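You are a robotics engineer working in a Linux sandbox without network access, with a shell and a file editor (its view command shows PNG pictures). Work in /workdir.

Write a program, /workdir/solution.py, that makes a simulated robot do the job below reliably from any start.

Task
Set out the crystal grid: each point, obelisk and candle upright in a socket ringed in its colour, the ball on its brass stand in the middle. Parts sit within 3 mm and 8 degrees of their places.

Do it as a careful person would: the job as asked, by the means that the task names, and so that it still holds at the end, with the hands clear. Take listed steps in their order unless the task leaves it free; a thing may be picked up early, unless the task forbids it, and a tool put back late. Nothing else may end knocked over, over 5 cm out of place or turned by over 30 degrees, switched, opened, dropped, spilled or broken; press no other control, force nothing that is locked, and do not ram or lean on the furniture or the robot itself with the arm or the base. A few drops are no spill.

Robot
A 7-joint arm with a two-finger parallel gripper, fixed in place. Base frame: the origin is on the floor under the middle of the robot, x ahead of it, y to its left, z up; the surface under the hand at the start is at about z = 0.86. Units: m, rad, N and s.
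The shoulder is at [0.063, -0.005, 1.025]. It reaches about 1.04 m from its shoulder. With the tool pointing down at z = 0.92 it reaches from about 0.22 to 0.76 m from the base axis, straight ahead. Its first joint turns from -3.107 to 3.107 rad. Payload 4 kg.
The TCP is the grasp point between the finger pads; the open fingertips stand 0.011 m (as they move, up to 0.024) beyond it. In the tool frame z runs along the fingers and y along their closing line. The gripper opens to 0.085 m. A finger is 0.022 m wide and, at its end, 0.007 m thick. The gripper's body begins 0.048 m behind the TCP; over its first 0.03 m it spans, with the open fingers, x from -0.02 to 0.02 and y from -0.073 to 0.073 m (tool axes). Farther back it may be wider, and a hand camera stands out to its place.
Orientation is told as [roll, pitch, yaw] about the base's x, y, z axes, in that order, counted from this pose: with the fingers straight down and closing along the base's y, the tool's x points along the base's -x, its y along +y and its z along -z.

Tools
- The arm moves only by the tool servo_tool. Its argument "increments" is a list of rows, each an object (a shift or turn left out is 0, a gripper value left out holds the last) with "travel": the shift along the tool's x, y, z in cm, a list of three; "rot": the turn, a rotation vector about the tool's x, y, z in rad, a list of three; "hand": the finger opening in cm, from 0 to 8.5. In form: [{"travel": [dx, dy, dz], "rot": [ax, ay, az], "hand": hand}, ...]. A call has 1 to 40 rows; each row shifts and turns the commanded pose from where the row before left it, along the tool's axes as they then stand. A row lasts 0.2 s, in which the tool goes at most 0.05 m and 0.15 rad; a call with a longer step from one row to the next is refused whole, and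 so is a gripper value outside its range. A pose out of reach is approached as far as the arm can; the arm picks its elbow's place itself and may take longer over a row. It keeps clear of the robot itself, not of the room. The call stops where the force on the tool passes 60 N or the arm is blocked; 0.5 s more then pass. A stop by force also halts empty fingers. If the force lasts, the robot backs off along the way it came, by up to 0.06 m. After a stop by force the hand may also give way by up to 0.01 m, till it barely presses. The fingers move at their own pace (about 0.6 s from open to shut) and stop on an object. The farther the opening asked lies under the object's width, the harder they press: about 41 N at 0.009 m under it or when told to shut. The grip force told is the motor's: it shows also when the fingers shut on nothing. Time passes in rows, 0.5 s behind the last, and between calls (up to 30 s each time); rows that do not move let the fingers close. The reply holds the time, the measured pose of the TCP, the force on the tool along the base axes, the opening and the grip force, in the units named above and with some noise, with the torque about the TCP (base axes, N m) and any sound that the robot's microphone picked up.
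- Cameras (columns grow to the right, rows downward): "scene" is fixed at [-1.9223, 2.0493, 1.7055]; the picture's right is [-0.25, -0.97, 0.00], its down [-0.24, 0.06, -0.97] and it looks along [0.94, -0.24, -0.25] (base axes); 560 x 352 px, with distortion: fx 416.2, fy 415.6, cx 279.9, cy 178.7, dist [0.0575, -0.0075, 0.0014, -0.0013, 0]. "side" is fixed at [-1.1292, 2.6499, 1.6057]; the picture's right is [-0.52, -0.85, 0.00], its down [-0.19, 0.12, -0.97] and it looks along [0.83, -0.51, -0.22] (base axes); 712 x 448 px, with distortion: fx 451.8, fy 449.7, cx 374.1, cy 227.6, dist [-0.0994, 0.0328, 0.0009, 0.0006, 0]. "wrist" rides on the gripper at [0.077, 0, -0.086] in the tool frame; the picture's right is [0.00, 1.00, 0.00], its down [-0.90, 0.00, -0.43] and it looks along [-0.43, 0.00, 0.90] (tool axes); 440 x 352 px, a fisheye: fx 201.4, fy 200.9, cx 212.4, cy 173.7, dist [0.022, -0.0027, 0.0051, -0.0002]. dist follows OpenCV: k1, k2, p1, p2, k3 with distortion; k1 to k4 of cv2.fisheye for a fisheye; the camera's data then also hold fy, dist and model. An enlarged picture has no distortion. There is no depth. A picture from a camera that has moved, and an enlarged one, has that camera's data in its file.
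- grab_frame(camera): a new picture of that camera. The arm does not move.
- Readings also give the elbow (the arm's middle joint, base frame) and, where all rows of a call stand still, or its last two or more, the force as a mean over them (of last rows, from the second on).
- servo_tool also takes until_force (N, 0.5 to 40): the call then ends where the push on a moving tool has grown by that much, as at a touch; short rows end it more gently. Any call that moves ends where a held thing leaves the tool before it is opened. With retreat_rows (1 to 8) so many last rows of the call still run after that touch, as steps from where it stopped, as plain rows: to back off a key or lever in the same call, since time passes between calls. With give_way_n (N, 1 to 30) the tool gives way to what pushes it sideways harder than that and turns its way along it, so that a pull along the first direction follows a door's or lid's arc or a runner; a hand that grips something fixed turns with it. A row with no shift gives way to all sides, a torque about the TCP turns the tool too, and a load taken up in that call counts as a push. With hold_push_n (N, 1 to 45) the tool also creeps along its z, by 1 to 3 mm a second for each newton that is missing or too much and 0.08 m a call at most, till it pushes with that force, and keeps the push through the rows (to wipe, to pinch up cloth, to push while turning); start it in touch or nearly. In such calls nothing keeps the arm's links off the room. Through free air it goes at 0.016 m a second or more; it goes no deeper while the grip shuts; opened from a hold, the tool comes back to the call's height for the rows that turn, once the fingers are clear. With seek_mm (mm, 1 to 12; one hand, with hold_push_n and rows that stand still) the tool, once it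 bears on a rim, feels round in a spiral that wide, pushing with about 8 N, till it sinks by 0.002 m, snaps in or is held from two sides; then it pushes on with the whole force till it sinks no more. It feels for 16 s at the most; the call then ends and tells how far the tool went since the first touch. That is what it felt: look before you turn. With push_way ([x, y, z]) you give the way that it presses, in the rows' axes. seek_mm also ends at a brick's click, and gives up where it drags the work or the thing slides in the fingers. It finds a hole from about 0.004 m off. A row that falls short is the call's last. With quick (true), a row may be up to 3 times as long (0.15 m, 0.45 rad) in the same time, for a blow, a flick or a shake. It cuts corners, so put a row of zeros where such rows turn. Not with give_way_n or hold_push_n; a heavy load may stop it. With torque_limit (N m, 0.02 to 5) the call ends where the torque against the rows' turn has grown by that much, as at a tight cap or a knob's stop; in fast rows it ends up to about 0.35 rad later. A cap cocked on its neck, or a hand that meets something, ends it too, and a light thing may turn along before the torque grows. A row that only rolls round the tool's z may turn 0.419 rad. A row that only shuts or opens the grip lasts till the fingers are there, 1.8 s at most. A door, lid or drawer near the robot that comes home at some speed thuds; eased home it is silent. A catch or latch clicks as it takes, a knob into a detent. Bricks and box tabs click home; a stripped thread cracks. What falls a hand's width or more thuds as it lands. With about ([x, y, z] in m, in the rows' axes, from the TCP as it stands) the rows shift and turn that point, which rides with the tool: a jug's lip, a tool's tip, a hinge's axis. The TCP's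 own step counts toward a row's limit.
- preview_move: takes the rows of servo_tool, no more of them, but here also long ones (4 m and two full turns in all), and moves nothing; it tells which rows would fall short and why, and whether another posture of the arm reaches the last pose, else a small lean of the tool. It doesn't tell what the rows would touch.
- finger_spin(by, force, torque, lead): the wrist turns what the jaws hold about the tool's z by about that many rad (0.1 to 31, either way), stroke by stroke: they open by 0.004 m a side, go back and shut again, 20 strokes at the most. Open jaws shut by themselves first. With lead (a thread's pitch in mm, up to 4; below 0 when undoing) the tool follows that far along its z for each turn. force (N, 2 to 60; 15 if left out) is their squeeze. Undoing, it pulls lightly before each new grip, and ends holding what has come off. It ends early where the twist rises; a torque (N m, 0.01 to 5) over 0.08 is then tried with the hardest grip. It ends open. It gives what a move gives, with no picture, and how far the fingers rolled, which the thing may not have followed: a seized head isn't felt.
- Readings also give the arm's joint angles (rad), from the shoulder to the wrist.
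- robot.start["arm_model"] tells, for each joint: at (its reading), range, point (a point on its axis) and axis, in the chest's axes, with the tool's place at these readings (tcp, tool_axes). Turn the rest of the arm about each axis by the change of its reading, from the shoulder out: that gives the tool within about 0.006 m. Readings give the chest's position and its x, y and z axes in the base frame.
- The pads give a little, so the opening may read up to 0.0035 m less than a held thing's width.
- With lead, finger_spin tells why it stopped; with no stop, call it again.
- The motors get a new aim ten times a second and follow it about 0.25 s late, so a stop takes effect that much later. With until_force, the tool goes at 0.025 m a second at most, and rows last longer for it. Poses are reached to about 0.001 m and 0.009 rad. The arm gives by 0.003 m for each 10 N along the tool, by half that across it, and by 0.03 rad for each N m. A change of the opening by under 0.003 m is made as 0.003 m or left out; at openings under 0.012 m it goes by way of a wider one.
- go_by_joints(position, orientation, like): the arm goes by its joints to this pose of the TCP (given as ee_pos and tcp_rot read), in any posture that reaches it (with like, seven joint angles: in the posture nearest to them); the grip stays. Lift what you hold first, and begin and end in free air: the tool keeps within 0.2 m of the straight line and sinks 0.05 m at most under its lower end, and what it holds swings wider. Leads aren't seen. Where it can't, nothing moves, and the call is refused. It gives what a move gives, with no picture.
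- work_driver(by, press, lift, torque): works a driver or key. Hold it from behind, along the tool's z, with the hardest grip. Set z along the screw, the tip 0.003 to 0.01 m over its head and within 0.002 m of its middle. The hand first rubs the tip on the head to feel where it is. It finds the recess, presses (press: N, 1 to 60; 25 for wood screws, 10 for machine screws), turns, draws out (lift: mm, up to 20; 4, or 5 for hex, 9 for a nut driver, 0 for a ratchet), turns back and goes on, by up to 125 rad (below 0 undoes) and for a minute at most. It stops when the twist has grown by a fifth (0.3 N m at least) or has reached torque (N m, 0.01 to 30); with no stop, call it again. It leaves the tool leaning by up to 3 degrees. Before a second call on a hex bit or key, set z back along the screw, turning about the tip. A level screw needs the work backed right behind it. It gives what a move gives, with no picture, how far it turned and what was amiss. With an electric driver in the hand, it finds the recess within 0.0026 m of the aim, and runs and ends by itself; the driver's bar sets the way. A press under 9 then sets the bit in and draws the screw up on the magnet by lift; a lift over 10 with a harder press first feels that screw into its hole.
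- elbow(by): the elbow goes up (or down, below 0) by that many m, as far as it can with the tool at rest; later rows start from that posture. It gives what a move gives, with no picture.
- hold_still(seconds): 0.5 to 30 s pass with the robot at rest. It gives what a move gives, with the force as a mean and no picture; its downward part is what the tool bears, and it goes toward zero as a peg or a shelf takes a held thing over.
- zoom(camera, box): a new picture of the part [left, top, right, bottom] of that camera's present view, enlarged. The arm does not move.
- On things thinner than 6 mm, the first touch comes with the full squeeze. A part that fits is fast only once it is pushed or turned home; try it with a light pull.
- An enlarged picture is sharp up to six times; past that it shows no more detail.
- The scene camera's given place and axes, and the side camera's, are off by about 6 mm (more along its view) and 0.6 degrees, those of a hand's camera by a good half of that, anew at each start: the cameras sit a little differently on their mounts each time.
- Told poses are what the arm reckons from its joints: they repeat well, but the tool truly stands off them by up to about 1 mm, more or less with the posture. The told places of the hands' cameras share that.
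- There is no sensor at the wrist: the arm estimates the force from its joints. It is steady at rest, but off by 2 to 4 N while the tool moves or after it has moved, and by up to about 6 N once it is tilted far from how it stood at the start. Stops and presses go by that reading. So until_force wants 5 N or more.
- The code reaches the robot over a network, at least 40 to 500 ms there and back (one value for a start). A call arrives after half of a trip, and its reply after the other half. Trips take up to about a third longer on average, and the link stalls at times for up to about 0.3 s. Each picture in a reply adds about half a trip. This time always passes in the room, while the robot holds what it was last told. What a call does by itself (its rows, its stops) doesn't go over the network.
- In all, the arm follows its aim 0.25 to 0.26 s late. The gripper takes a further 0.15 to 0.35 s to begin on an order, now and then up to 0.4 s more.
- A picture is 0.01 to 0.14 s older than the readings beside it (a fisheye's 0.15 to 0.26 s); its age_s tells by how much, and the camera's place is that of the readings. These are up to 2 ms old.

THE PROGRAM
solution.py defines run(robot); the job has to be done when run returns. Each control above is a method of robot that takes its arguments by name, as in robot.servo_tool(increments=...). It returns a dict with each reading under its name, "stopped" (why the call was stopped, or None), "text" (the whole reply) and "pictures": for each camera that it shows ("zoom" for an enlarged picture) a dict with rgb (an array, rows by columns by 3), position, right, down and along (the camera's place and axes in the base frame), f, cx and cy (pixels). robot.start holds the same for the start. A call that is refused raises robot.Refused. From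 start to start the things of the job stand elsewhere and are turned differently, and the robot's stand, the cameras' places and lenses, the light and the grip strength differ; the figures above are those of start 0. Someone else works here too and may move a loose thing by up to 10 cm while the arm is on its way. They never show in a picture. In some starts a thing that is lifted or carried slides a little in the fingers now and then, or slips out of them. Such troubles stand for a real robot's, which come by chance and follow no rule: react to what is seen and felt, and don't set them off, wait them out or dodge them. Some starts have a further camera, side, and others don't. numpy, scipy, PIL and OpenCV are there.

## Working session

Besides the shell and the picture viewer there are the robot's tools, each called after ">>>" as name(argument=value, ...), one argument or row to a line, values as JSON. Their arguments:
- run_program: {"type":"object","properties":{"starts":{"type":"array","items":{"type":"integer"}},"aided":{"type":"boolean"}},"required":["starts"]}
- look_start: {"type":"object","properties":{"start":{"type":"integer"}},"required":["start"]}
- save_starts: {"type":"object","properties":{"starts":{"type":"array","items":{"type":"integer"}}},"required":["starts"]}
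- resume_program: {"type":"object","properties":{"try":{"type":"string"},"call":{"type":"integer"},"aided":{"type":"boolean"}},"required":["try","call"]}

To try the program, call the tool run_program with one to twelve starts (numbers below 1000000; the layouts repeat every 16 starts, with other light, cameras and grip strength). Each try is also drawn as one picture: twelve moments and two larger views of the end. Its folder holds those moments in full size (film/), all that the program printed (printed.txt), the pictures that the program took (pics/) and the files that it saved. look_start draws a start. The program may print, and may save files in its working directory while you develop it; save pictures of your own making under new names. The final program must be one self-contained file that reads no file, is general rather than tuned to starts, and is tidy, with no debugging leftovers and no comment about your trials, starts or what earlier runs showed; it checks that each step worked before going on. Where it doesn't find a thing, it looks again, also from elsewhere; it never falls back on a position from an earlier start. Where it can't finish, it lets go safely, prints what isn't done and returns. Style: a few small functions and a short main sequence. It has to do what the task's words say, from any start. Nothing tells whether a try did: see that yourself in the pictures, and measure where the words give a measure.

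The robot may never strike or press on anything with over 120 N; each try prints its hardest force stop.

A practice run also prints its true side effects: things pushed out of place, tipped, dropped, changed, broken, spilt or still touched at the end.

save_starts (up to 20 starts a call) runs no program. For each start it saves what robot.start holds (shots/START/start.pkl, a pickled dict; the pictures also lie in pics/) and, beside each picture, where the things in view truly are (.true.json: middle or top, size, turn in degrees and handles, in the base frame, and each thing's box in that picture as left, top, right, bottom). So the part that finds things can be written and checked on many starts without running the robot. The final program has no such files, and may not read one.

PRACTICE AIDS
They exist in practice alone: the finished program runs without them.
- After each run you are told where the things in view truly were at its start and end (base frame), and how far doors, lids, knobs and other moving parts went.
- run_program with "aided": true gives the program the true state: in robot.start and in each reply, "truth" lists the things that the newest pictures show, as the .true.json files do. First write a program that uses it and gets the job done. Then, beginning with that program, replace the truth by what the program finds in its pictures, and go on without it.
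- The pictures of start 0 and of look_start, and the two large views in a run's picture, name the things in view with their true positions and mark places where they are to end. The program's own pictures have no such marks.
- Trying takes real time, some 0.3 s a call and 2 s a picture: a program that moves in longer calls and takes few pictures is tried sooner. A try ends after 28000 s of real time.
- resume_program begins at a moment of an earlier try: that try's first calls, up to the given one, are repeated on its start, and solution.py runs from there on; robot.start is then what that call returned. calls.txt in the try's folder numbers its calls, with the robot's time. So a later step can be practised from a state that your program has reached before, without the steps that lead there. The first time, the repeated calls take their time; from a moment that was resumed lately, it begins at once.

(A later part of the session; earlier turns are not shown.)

```bash
cd /workdir && cat src/j_job.py devhook.py
```

```text
# ---------------------------------------------------------------- moving a part

def choose_move(table, parts, part, aside, daring):
    move = best_move(table, parts, part, aside)
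    if move.cost > daring:
        raise Stuck("there is no safe way to take it")
    return move


def close_look(arm, table, part, move):
    """Measures the part from just over it, and makes sure that it still is there."""
    pick = move.tool_for(move.start)
    travel(arm, table, shifted(pick, -0.09 * pick[:3, 2]), opening=min(move.width + 0.03, WIDE_OPEN))
    view = arm.look_at(part.centre, 36 if part.upright else 48)
    view.floor = min(table.ground(apply(part.pose, part.shape.corners))) - 0.002
    pose = settle(part.shape, part.pose, [view], 0.008)
    part.found = merit(part, pose, [view]) > 0.42
    if not part.found:
        part.not_at.append(part.pose)
        raise Trouble("it is not where it was")
    part.pose = pose


def pick_up(arm, table, part, move):
    """Takes the part, and corrects the move's hold for where the tool really stands."""
    pick = move.tool_for(move.start)
    travel(arm, table, pick, opening=move.opening)
    reached = arm.line(pick, until_force=10) or arm.is_at(pick, 0.003)
    if reached:
        arm.grip(0)
    if not (reached and arm.holding and abs(arm.opening - move.width) < 0.009):
        part.found = False
        part.failed.append(pick)
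        raise Trouble("the grip missed it" if reached else "the fingers met something")
    off = np.linalg.inv(arm.pose) @ pick
    move.hold = step_pose(np.r_[off[0, 3], 0, off[2, 3], 0, turn_between(arm.pose, pick)[1], 0]) @ move.hold


def check_holding(arm):
    if not arm.holding:
        raise Trouble("it slipped out of the fingers")


def measure_hold(view, tool, shape, hold):
    """The part's pose in the fingers.  It may have slid, most likely straight down, and swung."""
    view, pads = copy(view), tool @ make_pose([0, 0, fingertip(shape.width) - BITE])
    view.hidden = np.zeros_like(view.hidden)

    def polished(pose):
        pose = best_shift(shape, pose, [view], grid_shifts(0.0015, 0.0003) @ view.pose[:3, :3].T, 0.0005)[0]
        return refine(shape, pose, [view], pads, [0.0005, 0.0005, 0.001, 0.01, 0.03 * bool(shape.depth), 0.005],
                      (0.001, 0.001, 0.0005, 0.0005, 0.0004))

    def likelihood(pose):
        shift = (pose - tool @ hold)[:3, 3]
        return support(shape, pose, [view]) - min(0.1, 20 * np.linalg.norm(shift[:2]) + 4 * abs(shift[2]))

    slides = 0.001 * np.mgrid[-7:8, -0.6:0.7:0.6, -8:21].reshape(3, -1).T @ tool[:3, :3].T
    swung = [best_shift(shape, pads @ make_pose(np.zeros(3), rot_y(swing)) @ np.linalg.inv(pads) @ tool @ hold,
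                        [view], slides, 0.001) for swing in (np.linspace(-0.4, 0.4, 17) if shape.depth else [0])]
    starts = [shifted(tool @ hold, -drop * UP) for drop in np.arange(0.002, 0.02, 0.002)]
    starts += [pose for pose, _ in sorted(swung, key=lambda fit: -fit[1])[:6]]
    still, slid = polished(tool @ hold), max(map(polished, starts), key=likelihood)
    pose = slid if likelihood(slid) > likelihood(still) + 0.06 else still
    if support(shape, pose, [view]) < 0.35:
        raise Trouble("it sits askew in the fingers")
    return np.linalg.inv(tool) @ pose


def lower_into(arm, shape, hold, goal):
    """Lowers the part to its seat, feels for the socket if it meets the rim, and tells whether it is home."""
    seat, lag = goal @ np.linalg.inv(hold), np.zeros(3)
    for height in (0.006, 0.003):
        arm.line(shifted(seat, (shape.depth + height) * UP - lag), until_force=13)
        lag = ((arm.pose - arm.aim) @ hold)[:3, 3] * [1, 1, 0]
    for way in ("push", "push", "seek") if shape.depth else ("push", "push"):
        check_holding(arm)
        if way == "push":
            arm.line(shifted(seat, -0.007 * UP - lag), 0.0015, until_force=13 if shape.depth else 7)
        else:
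            arm.follow([arm.aim] * 2, hold_push_n=12, seek_mm=3, push_way=list(-UP @ arm.aim[:3, :3]))
        if arm.holding and arm.pose[2, 3] < seat[2, 3] + 0.003:
            return True
    return False


def let_go(arm, table):
    arm.grip(arm.opening + RELEASE)
    arm.line(aloft(table, arm.aim, hand_points(arm.opening)))


def insert(arm, table, parts, part, move):
    """Carries the held part to its socket, puts it in and makes sure that it sits there."""
    shape, part.socket = part.shape, np.linalg.inv(table.board) @ move.goal
    travel(arm, table, move.tool_for(move.goal), apply(move.hold, shape.corners), gently=shape is BALL)
    part.pose = arm.pose @ move.hold
    follow_board(arm.look_at(table.board[:3, 3], 100), table, parts, 0.012)
    for _ in range(4):
        check_holding(arm)
        hover = move.tool_for(shifted(table.board @ part.socket, (shape.depth + 0.012) * UP))
        if not arm.line(hover, until_force=10) and arm.holding:
            arm.line(shifted(arm.aim, 0.008 * UP))
        check_holding(arm)
        view = arm.look_at(apply(arm.pose @ move.hold, 0.016 * UP), 56)
        move.hold = measure_hold(view, arm.pose, shape, move.hold)
        part.pose = arm.pose @ move.hold
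        follow_board(view, table, parts, 0.006)
        if lower_into(arm, shape, move.hold, table.board @ part.socket):
            break
    else:
        raise Trouble("it does not go in")
    part.pose, part.placed = table.board @ part.socket, True
    let_go(arm, table)
    if not is_seated(part, [look_at_grid(arm.look_at(part.centre, 56), table, parts)]):
        check_grid(arm, table, parts)


def set_down(arm, table, part, move, goal):
    """Carries the held part to a pose on the table and lets go once it bears there."""
    seat = move.tool_for(goal)
    travel(arm, table, seat, apply(move.hold, part.shape.corners))
    if arm.line(shifted(seat, 0.008 * UP), until_force=10):
        arm.line(shifted(seat, -0.012 * UP), 0.001, until_force=6)
    part.pose = arm.pose @ move.hold
    part.found = arm.holding and arm.is_at(seat, 0.005)
    if part.found:
        part.pose = goal
    let_go(arm, table)


def move_part(arm, table, parts, part, daring, aside=False):
    """Takes an upright part to its socket or aside, and a fallen one to a free spot of the table."""
    close_look(arm, table, part, choose_move(table, parts, part, aside, daring))
    move = choose_move(table, parts, part, aside, daring + 2)
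    part.placed = False
    pick_up(arm, table, part, move)
    try:
        if part.upright and not aside:
            insert(arm, table, parts, part, move)
        else:
            set_down(arm, table, part, move, move.goal)
    except Trouble:
        if arm.holding:
            set_down(arm, table, part, move, move.start)
        elif not part.placed:
            part.pose, part.found = arm.pose @ move.hold, False
        raise


def advance(arm, table, parts, part, daring):
    """Takes a part one step on.  If waiting has not freed it, a neighbour in its way is set aside first."""
    if table.board_lost:
        find_board_again(arm, table, parts)
    if not part.found:
        search(arm, table, parts, part)
    neighbour = in_the_way(table, parts, part) if daring > CAREFUL else None
    move_part(arm, table, parts, neighbour or part, daring, aside=neighbour is not None)


def free_hand(arm):
    """Lowers whatever the fingers still hold until it bears, and opens them."""
    if arm.holding:
        arm.line(shifted(arm.aim, -0.15 * UP), 0.004, until_force=8)
        arm.grip(arm.opening + SPARE)


def place(arm, table, parts, part, daring):
    """Gives a part several tries at getting to its place, by moves that cost no more than daring."""
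    part.not_at, part.failed = [], []
    for _ in range(10):
        if part.placed:
            return
        try:
            advance(arm, table, parts, part, daring)
        except Trouble as trouble:
            print(f"{part.name}: {trouble}")
            free_hand(arm)
            if isinstance(trouble, Stuck):
                return


def set_out(arm, table, parts):
    """Places the parts, checks them all, and goes back to those that were hemmed in or are not right."""
    stand, ball = parts[-2:]
    for daring in CAREFUL + np.array([0, 0, 10, 10, 20, 20]):
        for part in parts:
            if part is not ball or stand.placed:
                place(arm, table, parts, part, daring)
        try:
            check_grid(arm, table, parts)
        except Trouble:
            find_board_again(arm, table, parts)
            check_grid(arm, table, parts)
        if all(part.placed for part in parts):
            break
    travel(arm, table, lookout(bearing(table.board[:3, 3])))


def run(robot):
    arm, parts = Arm(robot), list_parts()
    try:
        arm.jump(lookout(bearing(arm.pose[:3, 3])))
        try:
            table = survey(arm, parts)
        except Trouble:
            table = survey(arm, parts)
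        set_out(arm, table, parts)
    except Trouble as trouble:
        print(f"Stopped: {trouble}")
    left = [part.name for part in parts if not part.placed]
    print("Not in place: " + ", ".join(left) if left else "The crystal grid is set out.")


# ======== development logging (not part of the final program)
import pickle as _pk, time as _time, traceback as _tb
np.set_printoptions(precision=2, suppress=True, linewidth=200)
_L = open('log.txt', 'w'); _REC = []; _TRUTH = {}
def _log(*a): print(*a, file=_L, flush=True)
class _Spy:
    def __init__(s, r): s.r = r; s.start = r.start; s.Refused = r.Refused; s.n = 0
    def __getattr__(s, k):
        f = getattr(s.r, k)
        def g(**kw):
            if s.n > (1500 if _STRESS else 750) or _time.process_time() > 1500: raise RuntimeError('too many calls')
            drop = k == 'servo_tool' and _STRESS and _CTX and _CTX[-1].startswith('insert') and len(kw) == 1 and _DUE and np.linalg.norm(sum(np.array(r['rot']) for r in kw['increments'])) > 0.03
            if drop:
                _DUE.clear(); at = _RNG.integers(max(1, len(kw['increments']) - 3)); kw['increments'] = kw['increments'][:at + 4]
                kw['increments'][at]['hand'] = 100 * _ARM[0].opening + 0.8; _log('  DROP', at)
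            rep = f(**kw); s.n += 1
            if drop: rep = dict(rep, stopped='TEST DROP', grip_force=0)
            o = {a: b for a, b in kw.items() if a != 'increments'}
            if k == 'servo_tool':
                rows = kw['increments']
                _log('  #%d t%.0f servo n%d' % (s.n, rep['time_s'], len(rows)), rows[0].get('hand', ''), o or '', 'p', 1000 * np.array(rep['ee_pos']),
                     'err', 1000 * (np.array(rep['ee_pos']) - _ARM[0].aim[:3, 3]), 'F', np.array(rep['wrist_force']), 'open %.1f' % (1000 * rep['opening']), 'g', rep['grip_force'],
                     'q1 %.2f' % rep['joint angles'][0], (rep['stopped'] or '')[:110].replace('the force on the tool changed by as much as was asked','FORCE').split('; the comm')[0])
                if (rep['stopped'] and 'as was asked' not in rep['stopped']) or 'seek_mm' in kw or 'sound' in rep['text'].lower(): _log('     TEXT', ' | '.join(l for l in rep['text'].split('\n') if l.split(':')[0] not in ('time_s','ee_pos','tcp_rot','wrist_force','opening','grip_force','joint angles','elbow','chest position','chest axes','ft_torque',"joints allow a turn about the tool's z of"))[:500])
            else: _log('  #%d' % s.n, k, o if k != 'go_by_joints' else '')
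            if k == 'zoom':
                _REC.append(dict(n=s.n, pic=dict(rep['pictures']['zoom'], rgb=cv2.imencode('.png', rep['pictures']['zoom']['rgb'])[1]), truth=rep.get('truth'), tool=_ARM[0].pose, opening=_ARM[0].opening, corr=_ARM[0].correction, ctx=list(_CTX)))
            for t in rep.get('truth') or []: _TRUTH[t['name']] = _TRUTH.get(t['name'], [])[-12:] + [t]
            return rep
        return g
_ARM = []; _CTX = []; _DUE = []; _DROPPED = []; _RNG = np.random.default_rng()
_STRESS = 0
_init = Arm.__init__
def _i(self, robot): _ARM.append(self); _init(self, robot)
Arm.__init__ = _i
def _ps(T): return '%s r%s' % (1000 * T[:3, 3], np.degrees(Rotation.from_matrix(T[:3, :3]).as_rotvec()))
def _wrap(name, show=None):
    f = globals()[name]
    def g(*a, **k):
        p = [x for x in a if isinstance(x, Part)]
        _CTX.append(name + (':' + p[0].name if p else '')); _log('>', _CTX[-1]); t = _time.process_time()
        try:
            r = f(*a, **k)
            _log('<', name, '%.1fs' % (_time.process_time() - t), show(r, *a) if show else '')
            return r
        except Trouble as e:
            _log('! TROUBLE', name, e, 'merit %.2f' % _LAST['merit'][-1] if name == 'close_look' else ''); raise
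        finally: _CTX.pop()
    globals()[name] = g
def _true_near(part):
    ts = [t for n, v in _TRUTH.items() if part.name in n and (n.split()[-1] == part.shape.name) for t in v]
    if not ts or part.pose is None: return ''
    t = min(ts[::-1], key=lambda t: np.linalg.norm(part.centre[:2] - t['centre'][:2]))
    return 'true d%s tilt %s' % (1000 * (part.centre - t['centre']), t['tilt'])
def _move(m, *a):
    t = m.tool_for(m.start); g = m.tool_for(m.goal); return 'cost %.2f w %.0f tilt %.0f/%.0f q%s goalq%s goalz %.1f' % (m.cost, 1000 * m.width, np.degrees(np.arcsin(t[2, 0])), np.degrees(np.arcsin(g[2, 0])), posture(t), posture(g), m.goal[2, 2])
_wrap('find_board', lambda r, *a: _ps(r)); _wrap('find_board_again', lambda r, a, t, p: _ps(t.board))
_wrap('study_board', lambda r, *a: _ps(r) + ' corr ' + _ps(_ARM[0].correction))
def _save(r, arm, parts):
    _pk.dump((r.__dict__, [(p.pose, p.found, p.socket) for p in parts], arm.correction), open('state.pkl', 'wb')); return len(r.clutter)
_wrap('survey', _save)
_ts = take_sightings
def take_sightings(parts, found, least):
    miss = [p for p in parts if not p.found]; _ts(parts, found, least)
    sc = lambda p: max([s for s, q, pose in found if q is p and (pose is p.pose or not p.found)] or [0])
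    if miss: _log('  sight', least, '; '.join('%s %s %.2f%s' % (p.name[:4], (1000 * p.centre).round(), sc(p), '' if p.pose[2, 2] > .999 else ' TILT %.0f' % np.degrees(np.arccos(p.pose[2, 2]))) if p.found else p.name + ' MISSING %.2f' % sc(p) for p in miss))
_wrap('find_parts'); _wrap('search'); _wrap('advance'); _wrap('check_grid'); _wrap('free_hand')
_wrap('choose_move', _move)
_LAST = {}
def _keep(name):
    f = globals()[name]
    def g(*a, **k):
        r = f(*a, **k); _LAST[name] = _LAST.get(name, [])[-1:] + [r]; return r
    globals()[name] = g
for _n in ('merit', 'support', 'fit_board', 'refine'): _keep(_n)
_wrap('close_look', lambda r, arm, t, p, *a: '%s merit %.2f %s' % (p.name, _LAST['merit'][-1], _true_near(p)))
_wrap('pick_up')
def _mh(r, view, tool, shape, hold):
    _REC[-1].update(hold0=hold, hold1=r, shape=shape.name)
    d = r @ np.linalg.inv(hold)
    tr = [t for t in _REC[-1]['truth'] or [] if t['name'].split()[-1] == shape.name]
    c = apply(tool @ r, {'point': .03, 'obelisk': .023, 'candle': .031, 'stand': .0165, 'ball': .018}[shape.name] * UP)
    t = min(tr, key=lambda t: np.linalg.norm(c - t['centre'])) if tr else None
    return '%s dfoot %s drot %s fit %.2f %.2f' % (shape.name, 1000 * (r - hold)[:3, 3], np.degrees(Rotation.from_matrix(d[:3, :3]).as_rotvec()), *_LAST['support']) + (' true %s tilt %s' % (1000 * (t['centre'] - c), t['tilt']) if t else '') + (' SLID' if np.linalg.norm((r - hold)[:3, 3]) > 0.002 else '')
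_wrap('measure_hold', _mh)
_fb = follow_board
def follow_board(view, table, parts, reach):
    b = table.board
    try: _fb(view, table, parts, reach)
    finally: _log('  board d%s yaw %.2f fit %.2f' % (1000 * (table.board - b)[:3, 3], np.degrees(turn_between(b, table.board)[2]), _LAST['fit_board'][-1][1]))
_wrap('lower_into', lambda r, arm, shape, hold, goal: '%s %s foot %s' % (shape.name, r, 1000 * (arm.pose @ hold - goal)[:3, 3]))
_wrap('is_seated', lambda r, p, v: '%s %s n%d %.2f %s %.1f' % (p.name, r, len(v), _LAST['merit'][-1], 1000 * (_LAST['refine'][-1] - p.pose)[:3, 3], np.degrees(np.arccos(min(1, _LAST['refine'][-1][2, 2])))))
_wrap('insert'); _wrap('set_down', lambda r, a, t, p, m, g: '%s %s' % (p.found, _ps(g)))
_ins = insert
def insert(arm, table, parts, part, move):
    _DUE.clear()
    if part not in _DROPPED and _RNG.random() < _STRESS: _DUE.append(1)
    elif part not in _DROPPED and _STRESS:
        d = np.r_[_RNG.uniform(-.003, .003), 0, -_RNG.uniform(0.002, .009), 0, _RNG.uniform(-.15, .15) * (part.shape is not BALL), 0]; pads = make_pose([0, 0, .013])
        old = move.hold; move.hold = pads @ step_pose(d) @ np.linalg.inv(pads) @ move.hold; _log('                    TEST SLID', 1000 * (old - move.hold)[:3, 3], round(-np.degrees(d[4]), 1))
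    _DROPPED.append(part); _ins(arm, table, parts, part, move)
_pl = place
def place(arm, table, parts, part, daring):
    if _STRESS and not part.placed and part not in _DROPPED:
        if part is parts[3]: part.pose = shifted(part.pose, rot_z(_RNG.uniform(0, 7)) @ [.09, 0, 0])
        if part is parts[9]: move_board(table, parts, table.board @ make_pose([.04, .03, 0], rot_z(.3)))
    _pl(arm, table, parts, part, daring)
_run = run
def run(robot):
    try: _run(_Spy(robot))
    except Exception: _log(_tb.format_exc()); print(_tb.format_exc()[-400:])
    _pk.dump(_REC, open('rec.pkl', 'wb'))
```

```bash
cd /workdir && cat src/a_geom.py src/b_view.py src/c_board.py src/f_table.py
```

```text
"""Sets out the crystal grid: points, obelisks and candles in their sockets, the ball on its stand.

All seeing is done with enlarged pictures of the hand camera, by fitting the known shapes to their
edges.  The rings of the board calibrate that camera.  Units: m, rad, N; poses are 4 x 4 matrices.
"""
from copy import copy
from dataclasses import dataclass, field, replace

import cv2
import numpy as np
from scipy import ndimage
from scipy.optimize import least_squares, linear_sum_assignment
from scipy.spatial import ConvexHull, cKDTree
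from scipy.spatial.transform import Rotation

UP = np.array([0.0, 0.0, 1.0])


class Trouble(Exception):
    """A step did not work."""


class Stuck(Trouble):
    """A step did not work, and will not while things stand as they do."""


# ---------------------------------------------------------------- geometry

def rot_z(angle):
    c, s = np.cos(angle), np.sin(angle)
    return np.array([[c, -s, 0], [s, c, 0], [0, 0, 1]])


def rot_y(angle):
    c, s = np.cos(angle), np.sin(angle)
    return np.array([[c, 0, s], [0, 1, 0], [-s, 0, c]])


def wrap(angle):
    return (angle + np.pi) % (2 * np.pi) - np.pi


def make_pose(place, turn=np.eye(3)):
    pose = np.eye(4)
    pose[:3, :3], pose[:3, 3] = turn, place
    return pose


def shifted(pose, by):
    return make_pose(pose[:3, 3] + by, pose[:3, :3])


def step_pose(six):
    """The pose for a shift and a rotation vector."""
    return make_pose(six[:3], cv2.Rodrigues(np.asarray(six[3:], float))[0])


def apply(pose, points):
    return points @ pose[:3, :3].T + pose[:3, 3]


def turn_between(a, b):
    """The rotation vector from pose a to pose b, in a's axes."""
    return Rotation.from_matrix(a[:3, :3].T @ b[:3, :3]).as_rotvec()


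def unrolled(pose):
    """The pose turned about its own z until its y is level."""
    x, y, z = pose[:3, 2]
    return make_pose(pose[:3, 3], rot_z(np.arctan2(y, x)) @ rot_y(np.arctan2(np.hypot(x, y), z)))


def ring(radius, count, z=0.0, phase=0.0):
    angle = phase + np.arange(count) * 2 * np.pi / count
    return np.stack([radius * np.cos(angle), radius * np.sin(angle), np.full(count, z)], 1)


def grid_shifts(reach, step):
    """Level shifts on a grid, out to reach."""
    count = int(round(reach / step))
    shifts = step * np.mgrid[-count:count + 1, -count:count + 1, 0:1].reshape(3, -1).T
    return shifts[np.linalg.norm(shifts, axis=1) <= reach + step / 2]


def unit(vectors):
    return vectors / (np.linalg.norm(vectors, axis=-1, keepdims=True) + 1e-12)


# ---------------------------------------------------------------- pictures

def sample(image, pixels):
    """The image's values at the given (column, row) places, which may have any leading shape."""
    flat = np.asarray(pixels, np.float32).reshape(-1, 2)
    padded = np.zeros((-(-len(flat) // 1024) * 1024 or 1024, 2), np.float32)
    padded[:len(flat)] = flat
    got = cv2.remap(image, padded.reshape(-1, 1024, 2), None, cv2.INTER_LINEAR, borderMode=cv2.BORDER_REPLICATE)
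    return got.reshape(len(padded), -1)[:len(flat)].reshape(pixels.shape[:-1] + image.shape[2:])


def camera_pose(picture):
    axes = np.array([picture["right"], picture["down"], picture["along"]]).T
    return make_pose(picture["position"], Rotation.from_matrix(axes).as_matrix())


class View:
    """An enlarged picture with its pinhole camera; hidden marks the pixels that show the fingers."""

    def __init__(self, picture, correction=np.eye(4)):
        self.rgb = picture["rgb"].astype(np.float32)
        self.told = camera_pose(picture)
        self.pose = self.told @ correction
        self.f, self.centre = picture["f"], np.array([picture["cx"], picture["cy"]]) - 0.5
        self.hidden = np.zeros(self.rgb.shape[:2], np.float32)
        self.floor = 0.0  # what lies under this height is sunk into the board
        self.tones = self.whitened()
        self.edge_maps = {}

    def whitened(self):
        """The colours, mixed so that wood grain, shade and noise count little and alike."""
        soft = cv2.GaussianBlur(self.rgb, (0, 0), 1.0)
        steps = np.concatenate([(soft[2::3, ::3] - soft[:-2:3, ::3]).reshape(-1, 3),
                                (soft[::3, 2::3] - soft[::3, :-2:3]).reshape(-1, 3)]) / 2
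        size = np.linalg.norm(steps, axis=1)
        steps = steps[size <= np.percentile(size, 80)]
        values, axes = np.linalg.eigh(steps.T @ steps / len(steps))
        return (self.rgb @ (axes / np.sqrt(values + 0.15 * values[-1] + 0.05))).astype(np.float32)

    def edge_map(self, blur):
        """Edge strength from 0 to 1 and doubled edge direction, as a vector for each pixel."""
        if blur not in self.edge_maps:
            soft = cv2.GaussianBlur(self.tones, (0, 0), max(0.8, 0.5 * blur))
            gx, gy = (cv2.Sobel(soft, cv2.CV_32F, dx, 1 - dx, scale=1 / 8) for dx in (1, 0))
            xx, yy, xy = (gx * gx).sum(2), (gy * gy).sum(2), (gx * gy).sum(2)
            edges = np.stack([xx - yy, 2 * xy], 2) / (xx + yy + 16 / max(1, 0.5 * blur))[..., None]
            self.edge_maps[blur] = cv2.GaussianBlur(edges, (0, 0), max(0.5, 0.7 * blur))
        return self.edge_maps[blur]

    @property
    def eye(self):
        return self.pose[:3, 3]

    def project(self, points, pose=None):
        pose = self.pose if pose is None else pose
        local = (points - pose[:3, 3]) @ pose[:3, :3]
        return local[..., :2] / np.maximum(local[..., 2:], 1e-3) * self.f + self.centre

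    def scale(self, point):
        """Pixels for each metre at that point."""
        return self.f / max((point - self.eye) @ self.pose[:3, 2], 1e-3)

    def shows(self, pixels, border=2):
        rows, columns = self.hidden.shape
        inside = ((pixels > border) & (pixels < np.array([columns, rows]) - 1 - border)).all(-1)
        return inside & (sample(self.hidden, pixels) < 0.5)

    def trace(self, points, tangents):
        """Pixels and normals in the picture for points on edges."""
        pixels = self.project(points)
        along = unit(self.project(points + 1e-4 * tangents) - pixels)
        return pixels, np.stack([along[..., 1], -along[..., 0]], -1)

    def outline(self, points):
        """The pixels inside the convex outline of these points."""
        mask = np.zeros(self.hidden.shape, np.uint8)
        cv2.fillConvexPoly(mask, cv2.convexHull(self.project(points).clip(-1e6, 1e6).round().astype(np.int32)), 1)
        return mask

    def hide(self, points, margin=0.001):
        """Leaves the pixels of a convex thing out of all fits."""
        if ((points - self.eye) @ self.pose[:3, 2]).min() > 0.01:
            size = 1 + 2 * round(margin * self.scale(points.mean(0)))
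            self.hidden = np.maximum(self.hidden, cv2.dilate(self.outline(points), np.ones((size, size))))

    def edge_support(self, pixels, normals, blur):
        """How well the picture's edges run with these: 1 is perfect, and chance gives 0."""
        edges = sample(self.edge_map(blur), pixels)
        nx, ny = normals[..., 0], normals[..., 1]
        return edges[..., 0] * (nx * nx - ny * ny) + edges[..., 1] * 2 * nx * ny

    def nearest_edges(self, pixels, normals, reach):
        """The places of the best edges within reach pixels across these, and a weight for each."""
        offsets = np.arange(-np.ceil(reach) - 3, np.ceil(reach) + 3.1, 0.5)
        along = np.stack([-normals[:, 1], normals[:, 0]], 1)
        lines = pixels[:, None] + offsets[:, None] * normals[:, None]
        profile = sum(sample(self.tones, lines + side * along[:, None]) for side in (-1.5, 0, 1.5)) / 3
        strength = 2 * np.linalg.norm(ndimage.gaussian_filter1d(profile, 1.8, axis=1, order=1), axis=2)
        before, here, after = strength[:, :-2], strength[:, 1:-1], strength[:, 2:]
        nearness = np.exp(-0.5 * (offsets[1:-1] / reach) ** 2) * (abs(offsets[1:-1]) <= reach)
        merit = (here >= before) & (here > after)
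        merit = merit * np.sqrt(here) * nearness
        at = np.arange(len(pixels)), merit.argmax(1)
        curve = np.minimum(before[at] - 2 * here[at] + after[at], -1e-6)
        offset = offsets[1:-1][at[1]] + 0.25 * np.clip((before[at] - after[at]) / curve, -1, 1)
        weight = (merit[at] > 0) * here[at] ** 2 / (here[at] ** 2 + 25) * self.shows(pixels, reach)
        return pixels + offset[:, None] * normals, weight


def plan_view(view, image, corner, shape, cell, z):
    """The image of a view laid onto a level grid (rows along x), and where the view shows that grid."""
    to_plane = np.array([[0, cell, corner[0]], [cell, 0, corner[1]], [0, 0, z]]) - np.outer(view.eye, UP)
    lens = np.array([[view.f, 0, view.centre[0]], [0, view.f, view.centre[1]], [0, 0, 1]])
    warp = lens @ view.pose[:3, :3].T @ to_plane
    flags = cv2.INTER_LINEAR | cv2.WARP_INVERSE_MAP
    rows, columns = np.ogrid[:shape[0], :shape[1]]
    ahead = warp[2, 0] * columns + warp[2, 1] * rows + warp[2, 2] > 0
    shown = cv2.warpPerspective(1 - view.hidden, warp, shape[::-1], flags=flags) > 0.99
    return cv2.warpPerspective(image, warp, shape[::-1], flags=flags, borderMode=cv2.BORDER_REPLICATE), shown & ahead


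# ---------------------------------------------------------------- the board

BOARD_RADIUS, BOARD_THICKNESS = 0.129, 0.020
RING_RADII = (0.0155, 0.0213)
SOCKETS = np.vstack([ring(0.052, 6), ring(0.104, 6), np.zeros((1, 3))])


def ring_edges(board, count=24):
    """Points and tangents on both edges of all the coloured rings."""
    points = SOCKETS[:, None] + np.vstack([ring(radius, count) for radius in RING_RADII])
    tangents = np.tile(ring(1, count, phase=np.pi / 2), (2 * len(SOCKETS), 1))
    return apply(board, points.reshape(-1, 3)), tangents @ board[:3, :3].T


def spot_board(view, z):
    """The pose at which the pattern of rings best fits one picture."""
    cell, size = 0.002, 600
    corner = view.eye[:2] - cell * size / 2
    colours, shown = plan_view(view, view.rgb, corner, (size, size), cell, z)
    distance = cell * np.hypot(*np.mgrid[-14:15, -14:15])
    band, around = abs(distance - 0.0184) < 0.0025, abs(distance - 0.0245) < 0.002
    contrast = cv2.filter2D(colours, -1, band / band.sum() - around / around.sum())
    rings = np.minimum(np.linalg.norm(contrast, axis=2), 60) * shown
    best = (-1, None)
    for yaw in np.radians(np.arange(0, 60, 2)):
        steps = np.round(SOCKETS @ rot_z(yaw).T / cell).astype(int)
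        total = sum(np.roll(rings, (-dx, -dy), (0, 1)) for dx, dy, _ in steps)
        at = np.unravel_index(total.argmax(), total.shape)
        if total[at] > best[0]:
            best = total[at], make_pose([*(corner + cell * np.array(at)), z], rot_z(yaw))
    return best[1]


def match_rings(view, board, reach):
    """Ring edges as points of the board, with the pixels, normals and weights they are seen at."""
    pixels, normals = view.trace(*ring_edges(board, 48))
    found, weight = view.nearest_edges(pixels, normals, max(1.5, reach * view.scale(board[:3, 3])))
    seen = weight > 0.3
    return ring_edges(np.eye(4), 48)[0][seen], found[seen], normals[seen], weight[seen]


def ring_misfit(view, board, matches, camera=None):
    points, found, normals, weight = matches
    return ((view.project(apply(board, points), camera) - found) * normals).sum(1) * weight


def moved_board(board, change):
    return board @ make_pose(change[:3], rot_z(change[3]))


def ring_support(view, board, blur=1):
    """How well the rings in sight bear out that pose of the board: 1 is perfect, and chance gives 0."""
    pixels, normals = view.trace(*ring_edges(board, 48))
    shown = view.shows(pixels)
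    return view.edge_support(pixels, normals, blur)[shown].sum() / max(shown.sum(), 30)


def fit_board(view, board, search=0.012):
    """The board's pose as this picture shows it, and its support."""
    points, tangents = ring_edges(board)
    shifts = grid_shifts(search, 0.001)
    pixels, normals = view.project(points + shifts[:, None]), view.trace(points, tangents)[1]
    blur = max(1, round(0.001 * view.scale(board[:3, 3])))
    board = shifted(board, shifts[(view.edge_support(pixels, normals, blur) * view.shows(pixels)).sum(1).argmax()])
    for reach in (0.0028, 0.0015, 0.0007):
        matches = match_rings(view, board, reach)
        if len(matches[0]) < 30:
            return board, 0.0
        loose = np.array([0.01, 0.01, 0.003, 0.05])
        fit = least_squares(lambda x: np.r_[ring_misfit(view, moved_board(board, x * loose), matches), x],
                            np.zeros(4), loss="cauchy", f_scale=max(0.5, 0.3 * reach * view.scale(board[:3, 3])))
        board = moved_board(board, fit.x * loose)
    return board, ring_support(view, board)


def fit_board_widely(view, board):
    """The best fit of the board in a picture whose camera is not yet calibrated."""
    fits = [fit_board(view, shifted(board, rise * UP), 0.036) for rise in np.linspace(-0.015, 0.015, 5)]
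    return max(fits, key=lambda fit: fit[1])


def calibrate(views, board):
    """The board's pose and the correction of the camera's told pose that make all views agree."""
    matches = [match_rings(view, fit_board_widely(view, board)[0], 0.0007) for view in views]
    loose = np.array([0.03, 0.03, 0.01, 0.2, 0.003, 0.003, 0.006, 0.007, 0.007, 0.007])

    def misfit(x):
        pose, correction = moved_board(board, x[:4] * loose[:4]), step_pose(x[4:] * loose[4:])
        errors = [ring_misfit(view, pose, m, view.told @ correction) / np.sqrt(len(m[0]) + 1)
                  for view, m in zip(views, matches)]
        return np.r_[np.concatenate(errors) / 0.15, x]

    x = least_squares(misfit, np.zeros(10)).x * loose
    return moved_board(board, x[:4]), step_pose(x[4:])



# ---------------------------------------------------------------- the table and what else is on it

CELL, CELLS = 0.005, 280


def hue_of(rgb):
    red, green, blue = np.moveaxis(rgb, -1, 0)
    return np.arctan2(np.sqrt(3) * (green - blue), 2 * red - green - blue)


def busy_pixels(view, z):
    """From 0 to 1: whether each pixel lies near an edge that is stronger than the grain of the wood."""
    size = 1 + 2 * round(0.005 * view.f / (view.eye[2] - z))
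    edges = cv2.dilate(np.linalg.norm(view.edge_map(1), axis=2), np.ones((size, size)))
    return np.clip((edges - 0.62) / 0.15, 0, 1)


class Table:
    """A map of the table round the board."""

    def __init__(self, board, views):
        self.board, self.board_lost, self.z = board, False, board[2, 3] - BOARD_THICKNESS
        self.corner = board[:2, 3] - CELL * CELLS / 2
        self.cells = np.dstack([*(self.corner[:, None, None] + CELL * np.mgrid[:CELLS, :CELLS]),
                                np.full((CELLS, CELLS), self.z)])
        self.rim = self.find_rim(board, views)
        self.inside = self.depth_map(self.rim)
        self.room = self.depth_map(np.vstack([self.rim, ring(0.25, 12, self.z)]))
        self.clutter = np.zeros((0, 3))

    def agreement(self, views, images, height, finer=1, doubt=0.3):
        """For each cell at that height, the mean of the images of the views that show it."""
        total = count = 0
        for view, image in zip(views, images):
            laid, shown = plan_view(view, image, self.corner, (finer * CELLS,) * 2, CELL / finer, self.z + height)
            total, count = total + laid.T * shown.T, count + shown.T
        return (total / (count + np.float32(doubt))).T

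    def find_rim(self, board, views):
        """The outline of all that has the colour of the wood next to the board."""
        beside = [view.project(apply(board, ring(BOARD_RADIUS + 0.02, 60, -BOARD_THICKNESS))) for view in views]
        wood = np.median(np.vstack([sample(v.rgb, b)[v.shows(b)] for v, b in zip(views, beside)]), 0)
        wooden = [(abs(hue_of(view.rgb) - hue_of(wood) - 0.1) < 0.3) &
                  (view.rgb[..., 1] - view.rgb[..., 2] > 0.55 * (wood[1] - wood[2])) for view in views]
        share = self.agreement(views, [mask.astype(np.float32) for mask in wooden], 0)
        labels = ndimage.label(ndimage.binary_opening(share > 0.5, iterations=2))[0]
        points = self.cells[labels == 1 + np.bincount(labels.ravel())[1:].argmax()]
        return points[ConvexHull(points[:, :2]).vertices]

    def depth_map(self, points):
        """How far each cell lies inside the convex outline of the points."""
        sides = ConvexHull(points[:, :2]).equations
        return -(self.cells[..., :2] @ sides[:, :2].T + sides[:, 2]).max(2)

    def read(self, grid, points):
        return sample(grid.astype(np.float32), (points[..., 1::-1] - self.corner[::-1]) / CELL)

    def ground(self, points):
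        """The height of the board or the table under the points."""
        on_board = np.linalg.norm(points[..., :2] - self.board[:2, 3], axis=-1) < BOARD_RADIUS
        return self.z + BOARD_THICKNESS * on_board

    def busy_places(self, views, centre, reach):
        """The middles of the 30 mm tiles near centre on which the views agree that there is something."""
        busy = self.agreement(views, [busy_pixels(view, self.z) for view in views], 0.015) * (self.inside > 0.008)
        tiles = np.unique(np.argwhere(ndimage.uniform_filter(busy, 3) > 0.55) // 6, axis=0)
        places = self.corner + CELL * (6 * tiles + 2.5)
        places = places[np.linalg.norm(places - centre[:2], axis=1) < reach]
        return np.column_stack([places, self.ground(places)])

    def map_clutter(self, views, parts):
        """Collects the points under all edges in space on which the views agree, but for the board and parts."""
        known = [apply(part.pose, part.shape.corners) for part in parts if part.found]
        known.append(apply(self.board, np.vstack([ring(BOARD_RADIUS, 24, z) for z in (0, -BOARD_THICKNESS)])))
        images = []
        for view in views:
            size = 1 + 2 * round(0.005 * view.f / (view.eye[2] - self.z))
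            beyond = cv2.dilate(1 - view.outline(self.rim), np.ones((size, size)), iterations=2)
            explained = cv2.dilate(beyond + sum(map(view.outline, known)), np.ones((size, size))) > 0
            cos, sin = rot_z(2 * np.arctan2(view.pose[1, 0], view.pose[0, 0]))[:2, 0]
            images.append(view.edge_map(2) @ np.float32([[cos, sin], [sin, -cos]]) * ~explained[..., None])
        heights = np.arange(0, 0.125, 0.004)
        votes = np.array([np.linalg.norm(self.agreement(views, images, height, 2, 1), axis=2) for height in heights])
        labels = ndimage.label(votes.max(0) > 0.42, np.ones((3, 3)))[0]
        cells = np.argwhere((labels > 0) & (np.bincount(labels.ravel())[labels] > 9))
        tops = np.column_stack([self.corner + CELL / 2 * cells, self.z + heights[votes.argmax(0)][tuple(cells.T)]])
        columns = np.vstack([tops - drop * UP for drop in heights])
        self.clutter = CELL * np.unique(np.round(columns[columns[:, 2] > self.z + 0.005] / CELL), axis=0)
```

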